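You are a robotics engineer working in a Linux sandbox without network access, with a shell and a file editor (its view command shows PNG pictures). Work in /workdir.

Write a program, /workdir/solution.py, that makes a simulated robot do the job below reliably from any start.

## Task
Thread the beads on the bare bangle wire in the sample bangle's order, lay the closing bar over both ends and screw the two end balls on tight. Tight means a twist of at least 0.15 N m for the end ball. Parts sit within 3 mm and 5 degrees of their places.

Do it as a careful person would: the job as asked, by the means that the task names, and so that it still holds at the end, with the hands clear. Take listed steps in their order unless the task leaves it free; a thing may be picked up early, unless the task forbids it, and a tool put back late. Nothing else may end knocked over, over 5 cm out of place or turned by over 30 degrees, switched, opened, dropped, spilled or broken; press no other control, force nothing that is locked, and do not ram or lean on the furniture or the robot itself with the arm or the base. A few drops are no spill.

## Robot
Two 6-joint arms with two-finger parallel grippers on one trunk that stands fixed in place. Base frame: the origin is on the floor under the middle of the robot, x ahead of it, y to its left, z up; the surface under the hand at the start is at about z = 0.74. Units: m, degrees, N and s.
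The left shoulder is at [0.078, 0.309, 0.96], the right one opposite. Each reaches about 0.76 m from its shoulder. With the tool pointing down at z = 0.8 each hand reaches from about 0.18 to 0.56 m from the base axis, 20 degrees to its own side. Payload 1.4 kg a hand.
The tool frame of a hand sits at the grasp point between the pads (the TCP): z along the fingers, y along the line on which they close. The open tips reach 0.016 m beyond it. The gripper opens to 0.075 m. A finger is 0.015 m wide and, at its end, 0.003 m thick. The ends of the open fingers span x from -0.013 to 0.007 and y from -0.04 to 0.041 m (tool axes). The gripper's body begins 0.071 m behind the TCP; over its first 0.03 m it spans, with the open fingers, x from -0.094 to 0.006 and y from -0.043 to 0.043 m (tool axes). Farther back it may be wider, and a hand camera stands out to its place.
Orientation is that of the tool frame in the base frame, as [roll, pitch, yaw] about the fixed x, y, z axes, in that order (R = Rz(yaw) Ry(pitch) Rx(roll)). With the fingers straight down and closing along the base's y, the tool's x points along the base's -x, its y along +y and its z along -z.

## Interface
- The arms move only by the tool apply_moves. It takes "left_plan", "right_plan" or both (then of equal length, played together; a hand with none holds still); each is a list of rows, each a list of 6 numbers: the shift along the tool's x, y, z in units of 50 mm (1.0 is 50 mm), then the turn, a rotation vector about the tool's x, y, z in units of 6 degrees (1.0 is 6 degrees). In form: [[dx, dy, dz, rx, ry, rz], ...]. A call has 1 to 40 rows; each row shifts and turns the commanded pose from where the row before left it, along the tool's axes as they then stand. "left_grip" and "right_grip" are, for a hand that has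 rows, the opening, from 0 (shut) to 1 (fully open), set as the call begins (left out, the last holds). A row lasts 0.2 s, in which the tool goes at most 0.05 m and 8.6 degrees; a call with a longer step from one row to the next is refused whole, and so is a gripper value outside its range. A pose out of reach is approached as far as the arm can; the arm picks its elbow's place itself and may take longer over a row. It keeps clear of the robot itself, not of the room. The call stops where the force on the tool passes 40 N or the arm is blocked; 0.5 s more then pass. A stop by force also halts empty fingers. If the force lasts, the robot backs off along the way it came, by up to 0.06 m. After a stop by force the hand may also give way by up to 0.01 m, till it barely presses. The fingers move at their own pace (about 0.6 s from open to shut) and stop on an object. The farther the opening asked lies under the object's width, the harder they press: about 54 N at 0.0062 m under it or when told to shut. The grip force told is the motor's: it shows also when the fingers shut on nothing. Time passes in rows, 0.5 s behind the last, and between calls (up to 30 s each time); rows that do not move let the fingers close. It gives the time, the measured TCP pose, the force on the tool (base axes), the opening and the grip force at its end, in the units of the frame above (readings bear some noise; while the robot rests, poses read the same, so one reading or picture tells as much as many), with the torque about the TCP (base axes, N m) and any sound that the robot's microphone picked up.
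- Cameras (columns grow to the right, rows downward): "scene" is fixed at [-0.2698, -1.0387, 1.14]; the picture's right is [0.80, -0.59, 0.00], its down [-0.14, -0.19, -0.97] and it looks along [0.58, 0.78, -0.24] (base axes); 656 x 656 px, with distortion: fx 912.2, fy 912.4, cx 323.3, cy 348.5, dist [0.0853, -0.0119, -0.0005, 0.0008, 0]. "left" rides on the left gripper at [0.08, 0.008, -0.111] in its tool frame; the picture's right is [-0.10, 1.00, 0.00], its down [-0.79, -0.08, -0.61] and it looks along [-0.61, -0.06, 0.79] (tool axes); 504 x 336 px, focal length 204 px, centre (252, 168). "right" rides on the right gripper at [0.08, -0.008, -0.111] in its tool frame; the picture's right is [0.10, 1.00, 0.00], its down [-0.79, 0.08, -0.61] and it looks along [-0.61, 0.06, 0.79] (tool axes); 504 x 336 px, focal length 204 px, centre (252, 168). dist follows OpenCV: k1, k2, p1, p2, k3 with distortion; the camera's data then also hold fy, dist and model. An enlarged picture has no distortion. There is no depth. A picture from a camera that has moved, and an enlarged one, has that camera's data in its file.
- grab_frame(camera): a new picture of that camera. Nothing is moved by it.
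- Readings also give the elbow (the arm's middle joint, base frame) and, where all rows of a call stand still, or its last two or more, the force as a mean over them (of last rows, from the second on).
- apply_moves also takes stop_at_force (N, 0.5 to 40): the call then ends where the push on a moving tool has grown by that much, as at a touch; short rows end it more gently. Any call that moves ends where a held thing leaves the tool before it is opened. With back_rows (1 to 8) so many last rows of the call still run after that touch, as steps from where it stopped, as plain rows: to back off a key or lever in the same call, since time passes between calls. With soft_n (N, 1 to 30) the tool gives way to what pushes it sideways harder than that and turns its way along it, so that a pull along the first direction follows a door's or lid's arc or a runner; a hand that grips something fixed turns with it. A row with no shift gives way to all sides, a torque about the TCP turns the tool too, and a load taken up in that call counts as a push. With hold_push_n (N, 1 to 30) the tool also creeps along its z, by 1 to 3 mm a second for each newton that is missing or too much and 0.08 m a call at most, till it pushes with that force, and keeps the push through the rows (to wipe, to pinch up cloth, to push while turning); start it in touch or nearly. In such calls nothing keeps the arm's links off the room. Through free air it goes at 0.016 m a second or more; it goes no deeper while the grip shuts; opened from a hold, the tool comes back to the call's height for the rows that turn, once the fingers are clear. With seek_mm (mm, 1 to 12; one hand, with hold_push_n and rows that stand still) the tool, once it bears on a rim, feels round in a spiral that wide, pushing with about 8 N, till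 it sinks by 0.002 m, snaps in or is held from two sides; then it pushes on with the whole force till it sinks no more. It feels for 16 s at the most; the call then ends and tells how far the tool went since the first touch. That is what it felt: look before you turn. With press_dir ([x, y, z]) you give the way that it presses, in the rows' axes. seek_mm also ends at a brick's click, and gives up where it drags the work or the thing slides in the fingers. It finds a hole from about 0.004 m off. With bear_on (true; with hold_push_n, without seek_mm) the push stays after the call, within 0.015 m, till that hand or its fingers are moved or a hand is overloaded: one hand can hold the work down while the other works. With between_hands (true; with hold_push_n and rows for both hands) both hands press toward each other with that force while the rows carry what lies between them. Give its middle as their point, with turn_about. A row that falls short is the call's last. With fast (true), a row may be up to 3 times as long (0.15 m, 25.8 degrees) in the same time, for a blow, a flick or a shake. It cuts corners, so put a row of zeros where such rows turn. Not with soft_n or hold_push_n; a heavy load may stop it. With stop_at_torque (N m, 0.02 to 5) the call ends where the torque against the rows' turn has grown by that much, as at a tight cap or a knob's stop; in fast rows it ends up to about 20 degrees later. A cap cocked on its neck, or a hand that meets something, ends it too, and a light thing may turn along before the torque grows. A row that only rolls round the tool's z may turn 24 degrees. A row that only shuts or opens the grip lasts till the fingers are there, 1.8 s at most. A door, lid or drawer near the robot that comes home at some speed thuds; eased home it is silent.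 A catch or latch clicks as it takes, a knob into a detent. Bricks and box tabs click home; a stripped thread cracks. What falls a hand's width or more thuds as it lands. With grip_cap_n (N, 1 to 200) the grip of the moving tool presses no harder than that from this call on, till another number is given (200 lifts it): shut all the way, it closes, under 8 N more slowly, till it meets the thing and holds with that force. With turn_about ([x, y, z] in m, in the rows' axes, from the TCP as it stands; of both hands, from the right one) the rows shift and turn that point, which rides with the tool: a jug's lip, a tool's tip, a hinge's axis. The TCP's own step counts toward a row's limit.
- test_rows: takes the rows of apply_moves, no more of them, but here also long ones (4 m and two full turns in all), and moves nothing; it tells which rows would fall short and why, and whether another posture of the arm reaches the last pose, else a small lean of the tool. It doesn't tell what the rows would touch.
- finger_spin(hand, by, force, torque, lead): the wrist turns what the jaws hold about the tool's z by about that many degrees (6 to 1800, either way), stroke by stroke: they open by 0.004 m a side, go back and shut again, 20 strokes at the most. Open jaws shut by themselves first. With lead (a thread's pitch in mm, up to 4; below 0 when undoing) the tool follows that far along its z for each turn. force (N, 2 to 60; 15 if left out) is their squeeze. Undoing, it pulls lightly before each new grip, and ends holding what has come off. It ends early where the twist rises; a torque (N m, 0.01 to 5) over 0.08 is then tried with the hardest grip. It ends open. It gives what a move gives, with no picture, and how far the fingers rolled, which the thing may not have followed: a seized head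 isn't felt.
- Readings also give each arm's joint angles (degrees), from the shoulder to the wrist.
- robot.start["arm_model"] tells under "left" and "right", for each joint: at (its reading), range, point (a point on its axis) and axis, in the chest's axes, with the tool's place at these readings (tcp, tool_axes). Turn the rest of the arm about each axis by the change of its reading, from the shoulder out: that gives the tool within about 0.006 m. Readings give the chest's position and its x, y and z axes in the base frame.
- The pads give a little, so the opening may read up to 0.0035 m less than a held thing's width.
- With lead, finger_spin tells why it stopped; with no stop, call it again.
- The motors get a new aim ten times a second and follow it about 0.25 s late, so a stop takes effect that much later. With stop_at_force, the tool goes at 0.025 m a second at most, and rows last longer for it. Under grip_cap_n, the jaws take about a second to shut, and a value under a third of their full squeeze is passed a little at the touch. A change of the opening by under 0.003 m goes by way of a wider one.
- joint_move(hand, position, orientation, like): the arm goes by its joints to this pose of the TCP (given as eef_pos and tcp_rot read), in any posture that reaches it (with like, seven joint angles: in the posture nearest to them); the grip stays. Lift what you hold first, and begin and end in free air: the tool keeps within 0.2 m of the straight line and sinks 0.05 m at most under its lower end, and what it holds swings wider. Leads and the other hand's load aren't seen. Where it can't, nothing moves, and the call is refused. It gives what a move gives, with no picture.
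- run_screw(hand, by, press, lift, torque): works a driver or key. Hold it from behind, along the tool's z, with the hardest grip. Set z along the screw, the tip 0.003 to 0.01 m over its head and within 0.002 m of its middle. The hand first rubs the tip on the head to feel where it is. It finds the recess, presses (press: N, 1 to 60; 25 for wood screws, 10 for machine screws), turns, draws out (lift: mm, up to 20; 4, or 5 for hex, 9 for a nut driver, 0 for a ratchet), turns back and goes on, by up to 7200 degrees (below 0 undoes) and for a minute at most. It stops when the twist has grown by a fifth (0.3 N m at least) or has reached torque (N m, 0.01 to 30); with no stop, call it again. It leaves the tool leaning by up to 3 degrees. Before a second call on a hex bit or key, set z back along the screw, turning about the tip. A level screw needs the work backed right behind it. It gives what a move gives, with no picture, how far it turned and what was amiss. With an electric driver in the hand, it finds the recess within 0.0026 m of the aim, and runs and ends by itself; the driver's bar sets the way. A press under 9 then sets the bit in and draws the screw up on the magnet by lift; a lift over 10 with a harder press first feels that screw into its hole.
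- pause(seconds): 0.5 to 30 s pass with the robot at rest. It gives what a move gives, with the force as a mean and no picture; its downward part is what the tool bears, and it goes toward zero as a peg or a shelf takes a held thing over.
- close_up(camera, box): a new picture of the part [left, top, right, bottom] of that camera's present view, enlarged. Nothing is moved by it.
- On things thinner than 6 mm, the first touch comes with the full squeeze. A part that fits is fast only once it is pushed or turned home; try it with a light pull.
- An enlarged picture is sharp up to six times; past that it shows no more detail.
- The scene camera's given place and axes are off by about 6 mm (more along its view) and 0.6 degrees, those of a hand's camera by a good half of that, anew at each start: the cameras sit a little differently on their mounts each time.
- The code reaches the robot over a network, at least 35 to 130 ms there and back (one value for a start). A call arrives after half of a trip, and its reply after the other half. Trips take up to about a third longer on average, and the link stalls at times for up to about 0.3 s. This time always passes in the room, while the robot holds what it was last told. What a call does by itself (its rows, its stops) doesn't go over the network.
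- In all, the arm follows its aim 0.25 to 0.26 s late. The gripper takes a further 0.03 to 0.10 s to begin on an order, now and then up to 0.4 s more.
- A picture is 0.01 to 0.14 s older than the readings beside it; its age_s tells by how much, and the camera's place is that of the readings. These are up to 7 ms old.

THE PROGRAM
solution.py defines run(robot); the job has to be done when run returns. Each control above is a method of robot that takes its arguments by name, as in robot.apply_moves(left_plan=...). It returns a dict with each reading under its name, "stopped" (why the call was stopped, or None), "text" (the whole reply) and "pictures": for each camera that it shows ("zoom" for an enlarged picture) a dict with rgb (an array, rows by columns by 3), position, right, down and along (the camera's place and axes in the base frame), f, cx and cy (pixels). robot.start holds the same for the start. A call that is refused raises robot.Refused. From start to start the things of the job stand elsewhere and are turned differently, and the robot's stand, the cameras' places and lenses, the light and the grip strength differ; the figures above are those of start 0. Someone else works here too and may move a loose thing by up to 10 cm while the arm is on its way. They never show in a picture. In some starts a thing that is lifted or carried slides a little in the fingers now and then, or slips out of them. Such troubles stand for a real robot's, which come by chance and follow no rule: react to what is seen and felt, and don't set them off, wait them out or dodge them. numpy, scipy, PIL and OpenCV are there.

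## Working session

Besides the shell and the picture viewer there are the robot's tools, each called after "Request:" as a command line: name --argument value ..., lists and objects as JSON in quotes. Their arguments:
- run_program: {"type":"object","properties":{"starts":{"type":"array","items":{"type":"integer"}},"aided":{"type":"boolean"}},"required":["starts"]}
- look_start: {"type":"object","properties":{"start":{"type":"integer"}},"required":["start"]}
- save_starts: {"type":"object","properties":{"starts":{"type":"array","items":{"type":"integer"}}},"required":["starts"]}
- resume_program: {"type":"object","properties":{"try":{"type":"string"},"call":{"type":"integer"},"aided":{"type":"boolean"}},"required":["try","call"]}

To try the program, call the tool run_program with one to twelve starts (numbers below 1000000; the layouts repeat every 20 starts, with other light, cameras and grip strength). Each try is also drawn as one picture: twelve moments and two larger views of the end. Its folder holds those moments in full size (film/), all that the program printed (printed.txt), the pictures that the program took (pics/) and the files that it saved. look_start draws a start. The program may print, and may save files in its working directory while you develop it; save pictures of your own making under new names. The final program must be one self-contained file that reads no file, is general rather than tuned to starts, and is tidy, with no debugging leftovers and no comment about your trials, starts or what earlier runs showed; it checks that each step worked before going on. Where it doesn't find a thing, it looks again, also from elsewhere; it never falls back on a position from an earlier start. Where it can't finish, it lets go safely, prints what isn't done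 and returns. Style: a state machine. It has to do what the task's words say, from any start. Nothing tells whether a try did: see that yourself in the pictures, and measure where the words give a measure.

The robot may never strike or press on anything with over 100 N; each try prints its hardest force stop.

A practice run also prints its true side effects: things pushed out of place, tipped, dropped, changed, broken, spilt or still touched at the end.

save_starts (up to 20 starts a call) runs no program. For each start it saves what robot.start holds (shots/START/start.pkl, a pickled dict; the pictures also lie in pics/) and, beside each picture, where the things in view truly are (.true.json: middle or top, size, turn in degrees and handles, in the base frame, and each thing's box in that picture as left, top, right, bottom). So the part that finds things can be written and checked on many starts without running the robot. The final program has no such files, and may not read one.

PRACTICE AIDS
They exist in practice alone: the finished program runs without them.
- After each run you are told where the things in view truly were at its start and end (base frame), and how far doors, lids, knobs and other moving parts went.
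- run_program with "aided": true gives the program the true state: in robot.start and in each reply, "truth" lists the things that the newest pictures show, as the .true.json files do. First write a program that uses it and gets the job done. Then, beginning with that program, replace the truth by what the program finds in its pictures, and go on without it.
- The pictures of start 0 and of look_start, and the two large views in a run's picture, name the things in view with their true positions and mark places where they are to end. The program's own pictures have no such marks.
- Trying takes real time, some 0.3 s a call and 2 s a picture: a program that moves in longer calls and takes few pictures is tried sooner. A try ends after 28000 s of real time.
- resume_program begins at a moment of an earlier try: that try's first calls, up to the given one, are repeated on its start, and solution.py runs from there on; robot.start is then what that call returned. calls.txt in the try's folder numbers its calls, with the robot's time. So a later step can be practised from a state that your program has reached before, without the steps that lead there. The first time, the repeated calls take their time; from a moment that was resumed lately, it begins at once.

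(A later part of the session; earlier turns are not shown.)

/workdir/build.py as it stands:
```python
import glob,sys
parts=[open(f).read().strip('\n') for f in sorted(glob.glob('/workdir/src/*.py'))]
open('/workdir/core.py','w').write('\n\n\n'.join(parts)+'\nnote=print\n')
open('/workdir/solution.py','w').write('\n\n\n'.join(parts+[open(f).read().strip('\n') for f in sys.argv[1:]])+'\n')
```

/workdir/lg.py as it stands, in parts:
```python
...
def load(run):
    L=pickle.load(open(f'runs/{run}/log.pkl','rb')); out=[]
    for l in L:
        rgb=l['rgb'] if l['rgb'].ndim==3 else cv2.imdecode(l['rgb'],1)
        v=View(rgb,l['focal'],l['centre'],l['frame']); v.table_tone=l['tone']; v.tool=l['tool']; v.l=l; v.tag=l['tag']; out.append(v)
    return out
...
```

Request:
run_program --starts '[500,601,602,605,608,611,613,614,615,620,626,627]'

```text
start 500: the program ran to its end; ended at 0 s after 0 calls; force stops 0; side effects: none; picture: runs/037_start500/film.png
truly, at the start (base frame, m): teal bead middle [0.436, -0.423, 0.746], turned 170.0 degrees; white bead middle [0.319, -0.256, 0.746], turned -151.0 degrees; pink bead middle [0.463, 0.197, 0.753], turned -137.0 degrees; yellow bead middle [0.604, -0.072, 0.746], turned -130.0 degrees; white bead middle [0.708, -0.31, 0.746], turned 76.0 degrees; purple bead middle [0.375, 0.134, 0.746], turned 119.0 degrees; teal bead middle [0.554, -0.345, 0.753], turned 118.0 degrees; white bead middle [0.403, -0.029, 0.746], turned 104.0 degrees; pink bead middle [0.337, 0.032, 0.746], turned -112.0 degrees; yellow bead middle [0.42, 0.022, 0.746], turned 65.0 degrees; white bead middle [0.619, -0.274, 0.746], turned -125.0 degrees; purple bead middle [0.485, 0.316, 0.746], turned 163.0 degrees;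 closing bar middle [0.607, 0.388, 0.758], turned -56.0 degrees; end ball middle [0.397, -0.084, 0.747], turned -155.0 degrees; end ball middle [0.35, -0.089, 0.747], turned -29.0 degrees; red bead middle [0.451, -0.171, 0.753], turned -90.0 degrees
truly, at the end (base frame, m): teal bead middle [0.436, -0.423, 0.746], turned 170.0 degrees; white bead middle [0.319, -0.256, 0.746], turned -151.0 degrees; pink bead middle [0.463, 0.197, 0.753], turned -137.0 degrees; yellow bead middle [0.604, -0.072, 0.746], turned -130.0 degrees; white bead middle [0.708, -0.31, 0.746], turned 76.0 degrees; purple bead middle [0.375, 0.134, 0.746], turned 119.0 degrees; teal bead middle [0.554, -0.345, 0.753], turned 118.0 degrees; white bead middle [0.403, -0.029, 0.746], turned 104.0 degrees; pink bead middle [0.337, 0.032, 0.746], turned -112.0 degrees; yellow bead middle [0.42, 0.022, 0.746], turned 65.0 degrees; white bead middle [0.619, -0.274, 0.746], turned -125.0 degrees; purple bead middle [0.485, 0.316, 0.746], turned 163.0 degrees; closing bar middle [0.607, 0.388, 0.758], turned -56.0 degrees; end ball middle [0.397, -0.084, 0.747], turned -155.0 degrees; end ball middle [0.35, -0.089, 0.747], turned -29.0 degrees; red bead middle [0.451, -0.171, 0.753], turned -90.0 degrees
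Traceback (most recent call last):
  File "solution.py", line 2147, in run
    job = Job(robot); job.run(job.survey)
  File "solution.py", line 1596, in run
    state = state()
  File "solution.py", line 2127, in g
    snap(self, f.__name__)
  File "solution.py", line 2120, in snap
    SNAPS.append((CALLS[0], name, pickle.dumps(dict(state=name, pic=pic, job={k: plain(v, seen) for k, v in vars(job).items() if k not in ('robot', 'arms') and 
_pickle.PicklingError: Can't pickle <class '<run_path>.Trouble'>: import of module '<run_path>' failed

start 601: the program ran to its end; ended at 0 s after 0 calls; force stops 0; side effects: none; picture: runs/037_start601/film.png
truly, at the start (base frame, m): teal bead middle [0.531, -0.195, 0.753], turned 175.0 degrees; white bead middle [0.351, -0.433, 0.746], turned 75.0 degrees; pink bead middle [0.382, 0.038, 0.746], turned 178.0 degrees; yellow bead middle [0.391, -0.218, 0.746], turned 144.0 degrees; white bead middle [0.577, -0.106, 0.746], turned 179.0 degrees; purple bead middle [0.65, -0.038, 0.746], turned -70.0 degrees; teal bead middle [0.462, -0.466, 0.746], turned 108.0 degrees; white bead middle [0.746, 0.225, 0.746], turned -71.0 degrees; pink bead middle [0.692, 0.32, 0.746], turned 156.0 degrees; yellow bead middle [0.579, 0.14, 0.753], turned 77.0 degrees; white bead middle [0.696, -0.121, 0.746], turned 42.0 degrees; purple bead middle [0.443, 0.304, 0.746], turned 25.0 degrees; closing bar middle [0.505, 0.366, 0.758], turned -109.0 degrees; end ball middle [0.395, 0.164, 0.747], turned 144.0 degrees; end ball middle [0.346, -0.208, 0.747], turned 151.0 degrees; red bead middle [0.451, -0.171, 0.753], turned -90.0 degrees
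truly, at the end (base frame, m): teal bead middle [0.531, -0.195, 0.753], turned 175.0 degrees; white bead middle [0.351, -0.433, 0.746], turned 75.0 degrees; pink bead middle [0.382, 0.038, 0.746], turned 178.0 degrees; yellow bead middle [0.391, -0.218, 0.746], turned 144.0 degrees; white bead middle [0.577, -0.106, 0.746], turned 179.0 degrees; purple bead middle [0.65, -0.038, 0.746], turned -70.0 degrees; teal bead middle [0.462, -0.466, 0.746], turned 108.0 degrees; white bead middle [0.746, 0.225, 0.746], turned -71.0 degrees; pink bead middle [0.692, 0.32, 0.746], turned 156.0 degrees; yellow bead middle [0.579, 0.14, 0.753], turned 77.0 degrees; white bead middle [0.696, -0.121, 0.746], turned 42.0 degrees; purple bead middle [0.443, 0.304, 0.746], turned 25.0 degrees; closing bar middle [0.505, 0.366, 0.758], turned -109.0 degrees; end ball middle [0.395, 0.164, 0.747], turned 144.0 degrees; end ball middle [0.346, -0.208, 0.747], turned 151.0 degrees; red bead middle [0.451, -0.171, 0.753], turned -90.0 degrees
Traceback (most recent call last):
  File "solution.py", line 2147, in run
    job = Job(robot); job.run(job.survey)
  File "solution.py", line 1596, in run
    state = state()
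  File "solution.py", line 2127, in g
    snap(self, f.__name__)
  File "solution.py", line 2120, in snap
    SNAPS.append((CALLS[0], name, pickle.dumps(dict(state=name, pic=pic, job={k: plain(v, seen) for k, v in vars(job).items() if k not in ('robot', 'arms') and 
_pickle.PicklingError: Can't pickle <class '<run_path>.Trouble'>: import of module '<run_path>' failed

start 602: the program ran to its end; ended at 0 s after 0 calls; force stops 0; side effects: none; picture: runs/037_start602/film.png
truly, at the start (base frame, m): teal bead middle [0.415, -0.102, 0.746], turned 154.0 degrees; white bead middle [0.303, -0.26, 0.746], turned 110.0 degrees; pink bead middle [0.421, 0.224, 0.753], turned 165.0 degrees; yellow bead middle [0.358, -0.059, 0.746], turned -53.0 degrees; white bead middle [0.297, -0.166, 0.746], turned 36.0 degrees; purple bead middle [0.468, 0.228, 0.753], turned -27.0 degrees; teal bead middle [0.571, -0.233, 0.753], turned 70.0 degrees; white bead middle [0.32, -0.004, 0.746], turned -117.0 degrees; pink bead middle [0.326, 0.132, 0.746], turned -139.0 degrees; yellow bead middle [0.376, 0.276, 0.746], turned -7.0 degrees; white bead middle [0.682, -0.108, 0.746], turned 140.0 degrees; purple bead middle [0.613, -0.006, 0.746], turned -169.0 degrees; closing bar middle [0.522, 0.387, 0.758], turned -103.0 degrees; end ball middle [0.613, -0.084, 0.747], turned 85.0 degrees; end ball middle [0.613, -0.181, 0.747], turned 77.0 degrees; blue bead middle [0.497, 0.179, 0.753], turned -85.0 degrees
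truly, at the end (base frame, m): teal bead middle [0.415, -0.102, 0.746], turned 154.0 degrees; white bead middle [0.303, -0.26, 0.746], turned 110.0 degrees; pink bead middle [0.421, 0.224, 0.753], turned 165.0 degrees; yellow bead middle [0.358, -0.059, 0.746], turned -53.0 degrees; white bead middle [0.297, -0.166, 0.746], turned 36.0 degrees; purple bead middle [0.468, 0.228, 0.753], turned -27.0 degrees; teal bead middle [0.571, -0.233, 0.753], turned 70.0 degrees; white bead middle [0.32, -0.004, 0.746], turned -117.0 degrees; pink bead middle [0.326, 0.132, 0.746], turned -139.0 degrees; yellow bead middle [0.376, 0.276, 0.746], turned -7.0 degrees; white bead middle [0.682, -0.108, 0.746], turned 140.0 degrees; purple bead middle [0.613, -0.006, 0.746], turned -169.0 degrees; closing bar middle [0.522, 0.387, 0.758], turned -103.0 degrees; end ball middle [0.613, -0.084, 0.747], turned 85.0 degrees; end ball middle [0.613, -0.181, 0.747], turned 77.0 degrees; blue bead middle [0.497, 0.179, 0.753], turned -85.0 degrees
Traceback (most recent call last):
  File "solution.py", line 2147, in run
    job = Job(robot); job.run(job.survey)
  File "solution.py", line 1596, in run
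    state = state()
  File "solution.py", line 2127, in g
    snap(self, f.__name__)
  File "solution.py", line 2120, in snap
    SNAPS.append((CALLS[0], name, pickle.dumps(dict(state=name, pic=pic, job={k: plain(v, seen) for k, v in vars(job).items() if k not in ('robot', 'arms') and 
_pickle.PicklingError: Can't pickle <class '<run_path>.Trouble'>: import of module '<run_path>' failed

start 605: the program ran to its end; ended at 0 s after 0 calls; force stops 0; side effects: none; picture: runs/037_start605/film.png
truly, at the start (base frame, m): teal bead middle [0.373, -0.335, 0.746], turned 124.0 degrees; white bead middle [0.343, -0.434, 0.746], turned -154.0 degrees; pink bead middle [0.251, 0.072, 0.746], turned 3.0 degrees; yellow bead middle [0.471, -0.443, 0.746], turned 172.0 degrees; white bead middle [0.651, -0.049, 0.746], turned 52.0 degrees; purple bead middle [0.435, 0.326, 0.746], turned 105.0 degrees; teal bead middle [0.309, -0.086, 0.746], turned 121.0 degrees; white bead middle [0.36, 0.131, 0.746], turned -120.0 degrees; pink bead middle [0.546, 0.2, 0.753], turned -77.0 degrees; yellow bead middle [0.68, -0.1, 0.746], turned -92.0 degrees; white bead middle [0.599, -0.278, 0.753], turned 115.0 degrees; purple bead middle [0.549, 0.251, 0.753], turned -143.0 degrees; closing bar middle [0.568, 0.362, 0.758], turned -74.0 degrees; end ball middle [0.372, 0.302, 0.747], turned 91.0 degrees; end ball middle [0.54, -0.294, 0.754], turned -68.0 degrees; bead dish middle [0.478, 0.516, 0.76], turned -90.0 degrees
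truly, at the end (base frame, m): teal bead middle [0.373, -0.335, 0.746], turned 124.0 degrees; white bead middle [0.343, -0.434, 0.746], turned -154.0 degrees; pink bead middle [0.251, 0.072, 0.746], turned 3.0 degrees; yellow bead middle [0.471, -0.443, 0.746], turned 172.0 degrees; white bead middle [0.651, -0.049, 0.746], turned 52.0 degrees; purple bead middle [0.435, 0.326, 0.746], turned 105.0 degrees; teal bead middle [0.309, -0.086, 0.746], turned 121.0 degrees; white bead middle [0.36, 0.131, 0.746], turned -120.0 degrees; pink bead middle [0.546, 0.2, 0.753], turned -77.0 degrees; yellow bead middle [0.68, -0.1, 0.746], turned -92.0 degrees; white bead middle [0.599, -0.278, 0.753], turned 115.0 degrees; purple bead middle [0.549, 0.251, 0.753], turned -143.0 degrees; closing bar middle [0.568, 0.362, 0.758], turned -74.0 degrees; end ball middle [0.372, 0.302, 0.747], turned 91.0 degrees; end ball middle [0.54, -0.294, 0.754], turned -68.0 degrees; bead dish middle [0.478, 0.516, 0.76], turned -90.0 degrees
Traceback (most recent call last):
  File "solution.py", line 2147, in run
    job = Job(robot); job.run(job.survey)
  File "solution.py", line 1596, in run
    state = state()
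  File "solution.py", line 2127, in g
    snap(self, f.__name__)
  File "solution.py", line 2120, in snap
    SNAPS.append((CALLS[0], name, pickle.dumps(dict(state=name, pic=pic, job={k: plain(v, seen) for k, v in vars(job).items() if k not in ('robot', 'arms') and 
_pickle.PicklingError: Can't pickle <class '<run_path>.Trouble'>: import of module '<run_path>' failed

start 608: the program ran to its end; ended at 0 s after 0 calls; force stops 0; side effects: none; picture: runs/037_start608/film.png
truly, at the start (base frame, m): teal bead middle [0.54, -0.381, 0.746], turned 52.0 degrees; white bead middle [0.413, -0.04, 0.746], turned 62.0 degrees; pink bead middle [0.585, 0.287, 0.746], turned 75.0 degrees; yellow bead middle [0.498, -0.282, 0.753], turned -174.0 degrees; white bead middle [0.398, -0.206, 0.746], turned 76.0 degrees; purple bead middle [0.464, 0.276, 0.748], turned -54.0 degrees; teal bead middle [0.619, -0.044, 0.746], turned 109.0 degrees; white bead middle [0.634, 0.012, 0.746], turned 165.0 degrees; pink bead middle [0.419, 0.11, 0.753], turned -159.0 degrees; yellow bead middle [0.3, -0.033, 0.746], turned -52.0 degrees; white bead middle [0.649, -0.159, 0.746], turned 13.0 degrees; purple bead middle [0.577, 0.044, 0.753], turned 60.0 degrees; closing bar middle [0.438, 0.377, 0.758], turned -105.0 degrees; end ball middle [0.272, 0.119, 0.747], turned 31.0 degrees; end ball middle [0.29, -0.166, 0.747], turned 5.0 degrees; small parts board middle [0.438, 0.377, 0.748], turned -105.0 degrees
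truly, at the end (base frame, m): teal bead middle [0.54, -0.381, 0.746], turned 52.0 degrees; white bead middle [0.413, -0.04, 0.746], turned 62.0 degrees; pink bead middle [0.585, 0.287, 0.746], turned 75.0 degrees; yellow bead middle [0.498, -0.282, 0.753], turned -174.0 degrees; white bead middle [0.398, -0.206, 0.746], turned 76.0 degrees; purple bead middle [0.464, 0.276, 0.748], turned -54.0 degrees; teal bead middle [0.619, -0.044, 0.746], turned 109.0 degrees; white bead middle [0.634, 0.012, 0.746], turned 165.0 degrees; pink bead middle [0.419, 0.11, 0.753], turned -159.0 degrees; yellow bead middle [0.3, -0.033, 0.746], turned -52.0 degrees; white bead middle [0.649, -0.159, 0.746], turned 13.0 degrees; purple bead middle [0.577, 0.044, 0.753], turned 60.0 degrees; closing bar middle [0.438, 0.377, 0.758], turned -105.0 degrees; end ball middle [0.272, 0.119, 0.747], turned 31.0 degrees; end ball middle [0.29, -0.166, 0.747], turned 5.0 degrees; small parts board middle [0.438, 0.377, 0.748], turned -105.0 degrees
Traceback (most recent call last):
  File "solution.py", line 2147, in run
    job = Job(robot); job.run(job.survey)
  File "solution.py", line 1596, in run
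    state = state()
  File "solution.py", line 2127, in g
    snap(self, f.__name__)
  File "solution.py", line 2120, in snap
    SNAPS.append((CALLS[0], name, pickle.dumps(dict(state=name, pic=pic, job={k: plain(v, seen) for k, v in vars(job).items() if k not in ('robot', 'arms') and 
_pickle.PicklingError: Can't pickle <class '<run_path>.Trouble'>: import of module '<run_path>' failed

start 611: the program ran to its end; ended at 0 s after 0 calls; force stops 0; side effects: none; picture: runs/037_start611/film.png
truly, at the start (base frame, m): teal bead middle [0.66, 0.061, 0.746], turned 101.0 degrees; white bead middle [0.58, -0.337, 0.746], turned -9.0 degrees; pink bead middle [0.282, 0.326, 0.746], turned 151.0 degrees; yellow bead middle [0.434, -0.237, 0.753], turned -101.0 degrees; white bead middle [0.349, -0.018, 0.746], turned -166.0 degrees; purple bead middle [0.38, 0.297, 0.746], turned 44.0 degrees; teal bead middle [0.582, 0.086, 0.746], turned 39.0 degrees; white bead middle [0.541, 0.19, 0.753], turned -87.0 degrees; pink bead middle [0.647, 0.458, 0.746], turned -77.0 degrees; yellow bead middle [0.433, 0.212, 0.748], turned -98.0 degrees; white bead middle [0.363, -0.16, 0.746], turned -166.0 degrees; purple bead middle [0.386, 0.044, 0.746], turned 62.0 degrees; closing bar middle [0.536, 0.476, 0.758], turned -84.0 degrees; end ball middle [0.591, 0.229, 0.754], turned 131.0 degrees; end ball middle [0.613, -0.033, 0.747], turned -138.0 degrees; red bead middle [0.448, -0.069, 0.753], turned -84.0 degrees
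truly, at the end (base frame, m): teal bead middle [0.66, 0.061, 0.746], turned 101.0 degrees; white bead middle [0.58, -0.337, 0.746], turned -9.0 degrees; pink bead middle [0.282, 0.326, 0.746], turned 151.0 degrees; yellow bead middle [0.434, -0.237, 0.753], turned -101.0 degrees; white bead middle [0.349, -0.018, 0.746], turned -166.0 degrees; purple bead middle [0.38, 0.297, 0.746], turned 44.0 degrees; teal bead middle [0.582, 0.086, 0.746], turned 39.0 degrees; white bead middle [0.541, 0.19, 0.753], turned -87.0 degrees; pink bead middle [0.647, 0.458, 0.746], turned -77.0 degrees; yellow bead middle [0.433, 0.212, 0.748], turned -98.0 degrees; white bead middle [0.363, -0.16, 0.746], turned -166.0 degrees; purple bead middle [0.386, 0.044, 0.746], turned 62.0 degrees; closing bar middle [0.536, 0.476, 0.758], turned -84.0 degrees; end ball middle [0.591, 0.229, 0.754], turned 131.0 degrees; end ball middle [0.613, -0.033, 0.747], turned -138.0 degrees; red bead middle [0.448, -0.069, 0.753], turned -84.0 degrees
Traceback (most recent call last):
  File "solution.py", line 2147, in run
    job = Job(robot); job.run(job.survey)
  File "solution.py", line 1596, in run
    state = state()
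  File "solution.py", line 2127, in g
    snap(self, f.__name__)
  File "solution.py", line 2120, in snap
    SNAPS.append((CALLS[0], name, pickle.dumps(dict(state=name, pic=pic, job={k: plain(v, seen) for k, v in vars(job).items() if k not in ('robot', 'arms') and 
_pickle.PicklingError: Can't pickle <class '<run_path>.Trouble'>: import of module '<run_path>' failed

start 613: the program ran to its end; ended at 0 s after 0 calls; force stops 0; side effects: none; picture: runs/037_start613/film.png
truly, at the start (base frame, m): teal bead middle [0.557, -0.28, 0.753], turned 175.0 degrees; white bead middle [0.528, -0.167, 0.753], turned -145.0 degrees; pink bead middle [0.301, 0.158, 0.746], turned -61.0 degrees; yellow bead middle [0.414, -0.053, 0.746], turned -171.0 degrees; white bead middle [0.489, -0.297, 0.753], turned -138.0 degrees; purple bead middle [0.355, -0.012, 0.746], turned -40.0 degrees; teal bead middle [0.684, -0.074, 0.746], turned 142.0 degrees; white bead middle [0.61, 0.191, 0.746], turned 139.0 degrees; pink bead middle [0.406, 0.202, 0.753], turned 158.0 degrees; yellow bead middle [0.724, 0.149, 0.746], turned -12.0 degrees; white bead middle [0.356, -0.103, 0.746], turned 28.0 degrees; purple bead middle [0.323, 0.196, 0.746], turned -62.0 degrees; closing bar middle [0.51, 0.328, 0.758], turned -83.0 degrees; end ball middle [0.664, 0.132, 0.747], turned -124.0 degrees; end ball middle [0.652, -0.237, 0.747], turned -78.0 degrees; bead dish middle [0.478, 0.516, 0.76], turned -90.0 degrees
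truly, at the end (base frame, m): teal bead middle [0.557, -0.28, 0.753], turned 175.0 degrees; white bead middle [0.528, -0.167, 0.753], turned -145.0 degrees; pink bead middle [0.301, 0.158, 0.746], turned -61.0 degrees; yellow bead middle [0.414, -0.053, 0.746], turned -171.0 degrees; white bead middle [0.489, -0.297, 0.753], turned -138.0 degrees; purple bead middle [0.355, -0.012, 0.746], turned -40.0 degrees; teal bead middle [0.684, -0.074, 0.746], turned 142.0 degrees; white bead middle [0.61, 0.191, 0.746], turned 139.0 degrees; pink bead middle [0.406, 0.202, 0.753], turned 158.0 degrees; yellow bead middle [0.724, 0.149, 0.746], turned -12.0 degrees; white bead middle [0.356, -0.103, 0.746], turned 28.0 degrees; purple bead middle [0.323, 0.196, 0.746], turned -62.0 degrees; closing bar middle [0.51, 0.328, 0.758], turned -83.0 degrees; end ball middle [0.664, 0.132, 0.747], turned -124.0 degrees; end ball middle [0.652, -0.237, 0.747], turned -78.0 degrees; bead dish middle [0.478, 0.516, 0.76], turned -90.0 degrees
Traceback (most recent call last):
  File "solution.py", line 2147, in run
    job = Job(robot); job.run(job.survey)
  File "solution.py", line 1596, in run
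    state = state()
  File "solution.py", line 2127, in g
    snap(self, f.__name__)
  File "solution.py", line 2120, in snap
    SNAPS.append((CALLS[0], name, pickle.dumps(dict(state=name, pic=pic, job={k: plain(v, seen) for k, v in vars(job).items() if k not in ('robot', 'arms') and 
_pickle.PicklingError: Can't pickle <class '<run_path>.Trouble'>: import of module '<run_path>' failed

start 614: the program ran to its end; ended at 0 s after 0 calls; force stops 0; side effects: none; picture: runs/037_start614/film.png
truly, at the start (base frame, m): teal bead middle [0.359, -0.016, 0.746], turned 60.0 degrees; white bead middle [0.37, 0.042, 0.746], turned 9.0 degrees; pink bead middle [0.539, 0.274, 0.753], turned -146.0 degrees; yellow bead middle [0.395, 0.091, 0.746], turned -99.0 degrees; white bead middle [0.323, -0.279, 0.746], turned 134.0 degrees; purple bead middle [0.489, 0.31, 0.753], turned -2.0 degrees; teal bead middle [0.521, -0.343, 0.746], turned 155.0 degrees; white bead middle [0.23, 0.183, 0.746], turned -65.0 degrees; pink bead middle [0.615, 0.122, 0.746], turned 10.0 degrees; yellow bead middle [0.417, 0.208, 0.753], turned 61.0 degrees; white bead middle [0.636, -0.02, 0.746], turned 145.0 degrees; purple bead middle [0.484, 0.416, 0.746], turned 33.0 degrees; closing bar middle [0.669, 0.438, 0.758], turned -112.0 degrees; end ball middle [0.763, 0.118, 0.747], turned -90.0 degrees; end ball middle [0.569, -0.169, 0.754], turned -23.0 degrees; red bead middle [0.442, -0.076, 0.753], turned -88.0 degrees
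truly, at the end (base frame, m): teal bead middle [0.359, -0.016, 0.746], turned 60.0 degrees; white bead middle [0.37, 0.042, 0.746], turned 9.0 degrees; pink bead middle [0.539, 0.274, 0.753], turned -146.0 degrees; yellow bead middle [0.395, 0.091, 0.746], turned -99.0 degrees; white bead middle [0.323, -0.279, 0.746], turned 134.0 degrees; purple bead middle [0.489, 0.31, 0.753], turned -2.0 degrees; teal bead middle [0.521, -0.343, 0.746], turned 155.0 degrees; white bead middle [0.23, 0.183, 0.746], turned -65.0 degrees; pink bead middle [0.615, 0.122, 0.746], turned 10.0 degrees; yellow bead middle [0.417, 0.208, 0.753], turned 61.0 degrees; white bead middle [0.636, -0.02, 0.746], turned 145.0 degrees; purple bead middle [0.484, 0.416, 0.746], turned 33.0 degrees; closing bar middle [0.669, 0.438, 0.758], turned -112.0 degrees; end ball middle [0.763, 0.118, 0.747], turned -90.0 degrees; end ball middle [0.569, -0.169, 0.754], turned -23.0 degrees; red bead middle [0.442, -0.076, 0.753], turned -88.0 degrees
Traceback (most recent call last):
  File "solution.py", line 2147, in run
    job = Job(robot); job.run(job.survey)
  File "solution.py", line 1596, in run
    state = state()
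  File "solution.py", line 2127, in g
    snap(self, f.__name__)
  File "solution.py", line 2120, in snap
    SNAPS.append((CALLS[0], name, pickle.dumps(dict(state=name, pic=pic, job={k: plain(v, seen) for k, v in vars(job).items() if k not in ('robot', 'arms') and 
_pickle.PicklingError: Can't pickle <class '<run_path>.Trouble'>: import of module '<run_path>' failed

start 615: the program ran to its end; ended at 0 s after 0 calls; force stops 0; side effects: none; picture: runs/037_start615/film.png
truly, at the start (base frame, m): teal bead middle [0.374, -0.328, 0.746], turned -31.0 degrees; white bead middle [0.685, -0.287, 0.746], turned -169.0 degrees; pink bead middle [0.381, 0.137, 0.746], turned 86.0 degrees; yellow bead middle [0.634, -0.333, 0.746], turned -14.0 degrees; white bead middle [0.396, -0.293, 0.746], turned -81.0 degrees; purple bead middle [0.372, 0.035, 0.746], turned -31.0 degrees; teal bead middle [0.546, -0.368, 0.753], turned -86.0 degrees; white bead middle [0.595, -0.099, 0.746], turned 83.0 degrees; pink bead middle [0.681, -0.001, 0.746], turned -178.0 degrees; yellow bead middle [0.335, 0.213, 0.746], turned -120.0 degrees; white bead middle [0.568, -0.404, 0.753], turned 119.0 degrees; purple bead middle [0.585, -0.058, 0.746], turned 36.0 degrees; closing bar middle [0.525, 0.343, 0.758], turned -120.0 degrees; end ball middle [0.292, -0.022, 0.747], turned -34.0 degrees; end ball middle [0.378, -0.35, 0.748], turned -87.0 degrees; red bead middle [0.508, 0.019, 0.753], turned -90.0 degrees
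truly, at the end (base frame, m): teal bead middle [0.374, -0.328, 0.746], turned -31.0 degrees; white bead middle [0.685, -0.287, 0.746], turned -169.0 degrees; pink bead middle [0.381, 0.137, 0.746], turned 86.0 degrees; yellow bead middle [0.634, -0.333, 0.746], turned -14.0 degrees; white bead middle [0.396, -0.293, 0.746], turned -81.0 degrees; purple bead middle [0.372, 0.035, 0.746], turned -31.0 degrees; teal bead middle [0.546, -0.368, 0.753], turned -86.0 degrees; white bead middle [0.595, -0.099, 0.746], turned 83.0 degrees; pink bead middle [0.681, -0.001, 0.746], turned -178.0 degrees; yellow bead middle [0.335, 0.213, 0.746], turned -120.0 degrees; white bead middle [0.568, -0.404, 0.753], turned 119.0 degrees; purple bead middle [0.585, -0.058, 0.746], turned 36.0 degrees; closing bar middle [0.525, 0.343, 0.758], turned -120.0 degrees; end ball middle [0.292, -0.022, 0.747], turned -34.0 degrees; end ball middle [0.378, -0.35, 0.748], turned -87.0 degrees; red bead middle [0.508, 0.019, 0.753], turned -90.0 degrees
Traceback (most recent call last):
  File "solution.py", line 2147, in run
    job = Job(robot); job.run(job.survey)
  File "solution.py", line 1596, in run
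    state = state()
  File "solution.py", line 2127, in g
    snap(self, f.__name__)
  File "solution.py", line 2120, in snap
    SNAPS.append((CALLS[0], name, pickle.dumps(dict(state=name, pic=pic, job={k: plain(v, seen) for k, v in vars(job).items() if k not in ('robot', 'arms') and 
_pickle.PicklingError: Can't pickle <class '<run_path>.Trouble'>: import of module '<run_path>' failed

start 620: the program ran to its end; ended at 0 s after 0 calls; force stops 0; side effects: none; picture: runs/037_start620/film.png
truly, at the start (base frame, m): teal bead middle [0.436, -0.423, 0.746], turned 170.0 degrees; white bead middle [0.319, -0.256, 0.746], turned -151.0 degrees; pink bead middle [0.463, 0.197, 0.753], turned -137.0 degrees; yellow bead middle [0.604, -0.072, 0.746], turned -130.0 degrees; white bead middle [0.708, -0.31, 0.746], turned 76.0 degrees; purple bead middle [0.375, 0.134, 0.746], turned 119.0 degrees; teal bead middle [0.554, -0.345, 0.753], turned 118.0 degrees; white bead middle [0.403, -0.029, 0.746], turned 104.0 degrees; pink bead middle [0.337, 0.032, 0.746], turned -112.0 degrees; yellow bead middle [0.42, 0.022, 0.746], turned 65.0 degrees; white bead middle [0.619, -0.274, 0.746], turned -125.0 degrees; purple bead middle [0.485, 0.316, 0.746], turned 163.0 degrees; closing bar middle [0.607, 0.388, 0.758], turned -56.0 degrees; end ball middle [0.397, -0.084, 0.747], turned -155.0 degrees; end ball middle [0.35, -0.089, 0.747], turned -29.0 degrees; orange bead middle [0.454, -0.277, 0.753], turned -90.0 degrees
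truly, at the end (base frame, m): teal bead middle [0.436, -0.423, 0.746], turned 170.0 degrees; white bead middle [0.319, -0.256, 0.746], turned -151.0 degrees; pink bead middle [0.463, 0.197, 0.753], turned -137.0 degrees; yellow bead middle [0.604, -0.072, 0.746], turned -130.0 degrees; white bead middle [0.708, -0.31, 0.746], turned 76.0 degrees; purple bead middle [0.375, 0.134, 0.746], turned 119.0 degrees; teal bead middle [0.554, -0.345, 0.753], turned 118.0 degrees; white bead middle [0.403, -0.029, 0.746], turned 104.0 degrees; pink bead middle [0.337, 0.032, 0.746], turned -112.0 degrees; yellow bead middle [0.42, 0.022, 0.746], turned 65.0 degrees; white bead middle [0.619, -0.274, 0.746], turned -125.0 degrees; purple bead middle [0.485, 0.316, 0.746], turned 163.0 degrees; closing bar middle [0.607, 0.388, 0.758], turned -56.0 degrees; end ball middle [0.397, -0.084, 0.747], turned -155.0 degrees; end ball middle [0.35, -0.089, 0.747], turned -29.0 degrees; orange bead middle [0.454, -0.277, 0.753], turned -90.0 degrees
Traceback (most recent call last):
  File "solution.py", line 2147, in run
    job = Job(robot); job.run(job.survey)
  File "solution.py", line 1596, in run
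    state = state()
  File "solution.py", line 2127, in g
    snap(self, f.__name__)
  File "solution.py", line 2120, in snap
    SNAPS.append((CALLS[0], name, pickle.dumps(dict(state=name, pic=pic, job={k: plain(v, seen) for k, v in vars(job).items() if k not in ('robot', 'arms') and 
_pickle.PicklingError: Can't pickle <class '<run_path>.Trouble'>: import of module '<run_path>' failed

start 626: the program ran to its end; ended at 0 s after 0 calls; force stops 0; side effects: none; picture: runs/037_start626/film.png
truly, at the start (base frame, m): teal bead middle [0.59, -0.29, 0.753], turned -131.0 degrees; white bead middle [0.373, -0.279, 0.746], turned -29.0 degrees; pink bead middle [0.803, 0.261, 0.746], turned 65.0 degrees; yellow bead middle [0.585, -0.199, 0.753], turned 49.0 degrees; white bead middle [0.59, -0.127, 0.748], turned 178.0 degrees; purple bead middle [0.477, 0.047, 0.753], turned 121.0 degrees; teal bead middle [0.414, -0.057, 0.746], turned -17.0 degrees; white bead middle [0.46, 0.299, 0.746], turned 106.0 degrees; pink bead middle [0.507, 0.116, 0.753], turned 76.0 degrees; yellow bead middle [0.345, -0.068, 0.746], turned 163.0 degrees; white bead middle [0.372, -0.325, 0.746], turned -175.0 degrees; purple bead middle [0.668, 0.042, 0.746], turned -87.0 degrees; closing bar middle [0.464, 0.391, 0.758], turned -102.0 degrees; end ball middle [0.378, 0.1, 0.747], turned -122.0 degrees; end ball middle [0.385, -0.147, 0.747], turned 4.0 degrees; small parts board middle [0.464, 0.391, 0.748], turned -102.0 degrees
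truly, at the end (base frame, m): teal bead middle [0.59, -0.29, 0.753], turned -131.0 degrees; white bead middle [0.373, -0.279, 0.746], turned -29.0 degrees; pink bead middle [0.803, 0.261, 0.746], turned 65.0 degrees; yellow bead middle [0.585, -0.199, 0.753], turned 49.0 degrees; white bead middle [0.59, -0.127, 0.748], turned 178.0 degrees; purple bead middle [0.477, 0.047, 0.753], turned 121.0 degrees; teal bead middle [0.414, -0.057, 0.746], turned -17.0 degrees; white bead middle [0.46, 0.299, 0.746], turned 106.0 degrees; pink bead middle [0.507, 0.116, 0.753], turned 76.0 degrees; yellow bead middle [0.345, -0.068, 0.746], turned 163.0 degrees; white bead middle [0.372, -0.325, 0.746], turned -175.0 degrees; purple bead middle [0.668, 0.042, 0.746], turned -87.0 degrees; closing bar middle [0.464, 0.391, 0.758], turned -102.0 degrees; end ball middle [0.378, 0.1, 0.747], turned -122.0 degrees; end ball middle [0.385, -0.147, 0.747], turned 4.0 degrees; small parts board middle [0.464, 0.391, 0.748], turned -102.0 degrees
Traceback (most recent call last):
  File "solution.py", line 2147, in run
    job = Job(robot); job.run(job.survey)
  File "solution.py", line 1596, in run
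    state = state()
  File "solution.py", line 2127, in g
    snap(self, f.__name__)
  File "solution.py", line 2120, in snap
    SNAPS.append((CALLS[0], name, pickle.dumps(dict(state=name, pic=pic, job={k: plain(v, seen) for k, v in vars(job).items() if k not in ('robot', 'arms') and 
_pickle.PicklingError: Can't pickle <class '<run_path>.Trouble'>: import of module '<run_path>' failed

start 627: the program ran to its end; ended at 0 s after 0 calls; force stops 0; side effects: none; picture: runs/037_start627/film.png
truly, at the start (base frame, m): teal bead middle [0.308, -0.237, 0.746], turned -103.0 degrees; white bead middle [0.576, -0.255, 0.753], turned -122.0 degrees; pink bead middle [0.415, -0.024, 0.746], turned 133.0 degrees; yellow bead middle [0.69, -0.328, 0.746], turned 57.0 degrees; white bead middle [0.682, 0.015, 0.746], turned 50.0 degrees; purple bead middle [0.352, 0.317, 0.746], turned 39.0 degrees; teal bead middle [0.368, -0.297, 0.746], turned -44.0 degrees; white bead middle [0.714, 0.062, 0.746], turned 110.0 degrees; pink bead middle [0.346, 0.002, 0.746], turned 38.0 degrees; yellow bead middle [0.408, 0.223, 0.746], turned 150.0 degrees; white bead middle [0.496, -0.344, 0.753], turned -109.0 degrees; purple bead middle [0.581, 0.09, 0.753], turned 112.0 degrees; closing bar middle [0.417, 0.389, 0.758], turned -104.0 degrees; end ball middle [0.506, 0.019, 0.748], turned 8.0 degrees; end ball middle [0.592, -0.11, 0.747], turned 78.0 degrees; red bead middle [0.451, -0.171, 0.753], turned -90.0 degrees
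truly, at the end (base frame, m): teal bead middle [0.308, -0.237, 0.746], turned -103.0 degrees; white bead middle [0.576, -0.255, 0.753], turned -122.0 degrees; pink bead middle [0.415, -0.024, 0.746], turned 133.0 degrees; yellow bead middle [0.69, -0.328, 0.746], turned 57.0 degrees; white bead middle [0.682, 0.015, 0.746], turned 50.0 degrees; purple bead middle [0.352, 0.317, 0.746], turned 39.0 degrees; teal bead middle [0.368, -0.297, 0.746], turned -44.0 degrees; white bead middle [0.714, 0.062, 0.746], turned 110.0 degrees; pink bead middle [0.346, 0.002, 0.746], turned 38.0 degrees; yellow bead middle [0.408, 0.223, 0.746], turned 150.0 degrees; white bead middle [0.496, -0.344, 0.753], turned -109.0 degrees; purple bead middle [0.581, 0.09, 0.753], turned 112.0 degrees; closing bar middle [0.417, 0.389, 0.758], turned -104.0 degrees; end ball middle [0.506, 0.019, 0.748], turned 8.0 degrees; end ball middle [0.592, -0.11, 0.747], turned 78.0 degrees; red bead middle [0.451, -0.171, 0.753], turned -90.0 degrees
Traceback (most recent call last):
  File "solution.py", line 2147, in run
    job = Job(robot); job.run(job.survey)
  File "solution.py", line 1596, in run
    state = state()
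  File "solution.py", line 2127, in g
    snap(self, f.__name__)
  File "solution.py", line 2120, in snap
    SNAPS.append((CALLS[0], name, pickle.dumps(dict(state=name, pic=pic, job={k: plain(v, seen) for k, v in vars(job).items() if k not in ('robot', 'arms') and 
_pickle.PicklingError: Can't pickle <class '<run_path>.Trouble'>: import of module '<run_path>' failed
```

```bash
cd /workdir && sed -i "s/if k not in ('robot', 'arms') and/if k not in ('robot', 'arms', 'setbacks') and/" dev.py && python3 build.py dev.py && cat > smoke.py <<'EOF'
import runpy,pickle,os
class R:
    start=pickle.load(open('shots/0/start.pkl','rb'))
    class Refused(Exception): pass
    def apply_moves(self,**k): raise SystemExit('smoke ok: reached first move')
src=os.path.abspath('solution.py'); os.chdir('tmp'); runpy.run_path(src)['run'](R())
EOF
python3 smoke.py
```

```text
smoke ok: reached first move
```

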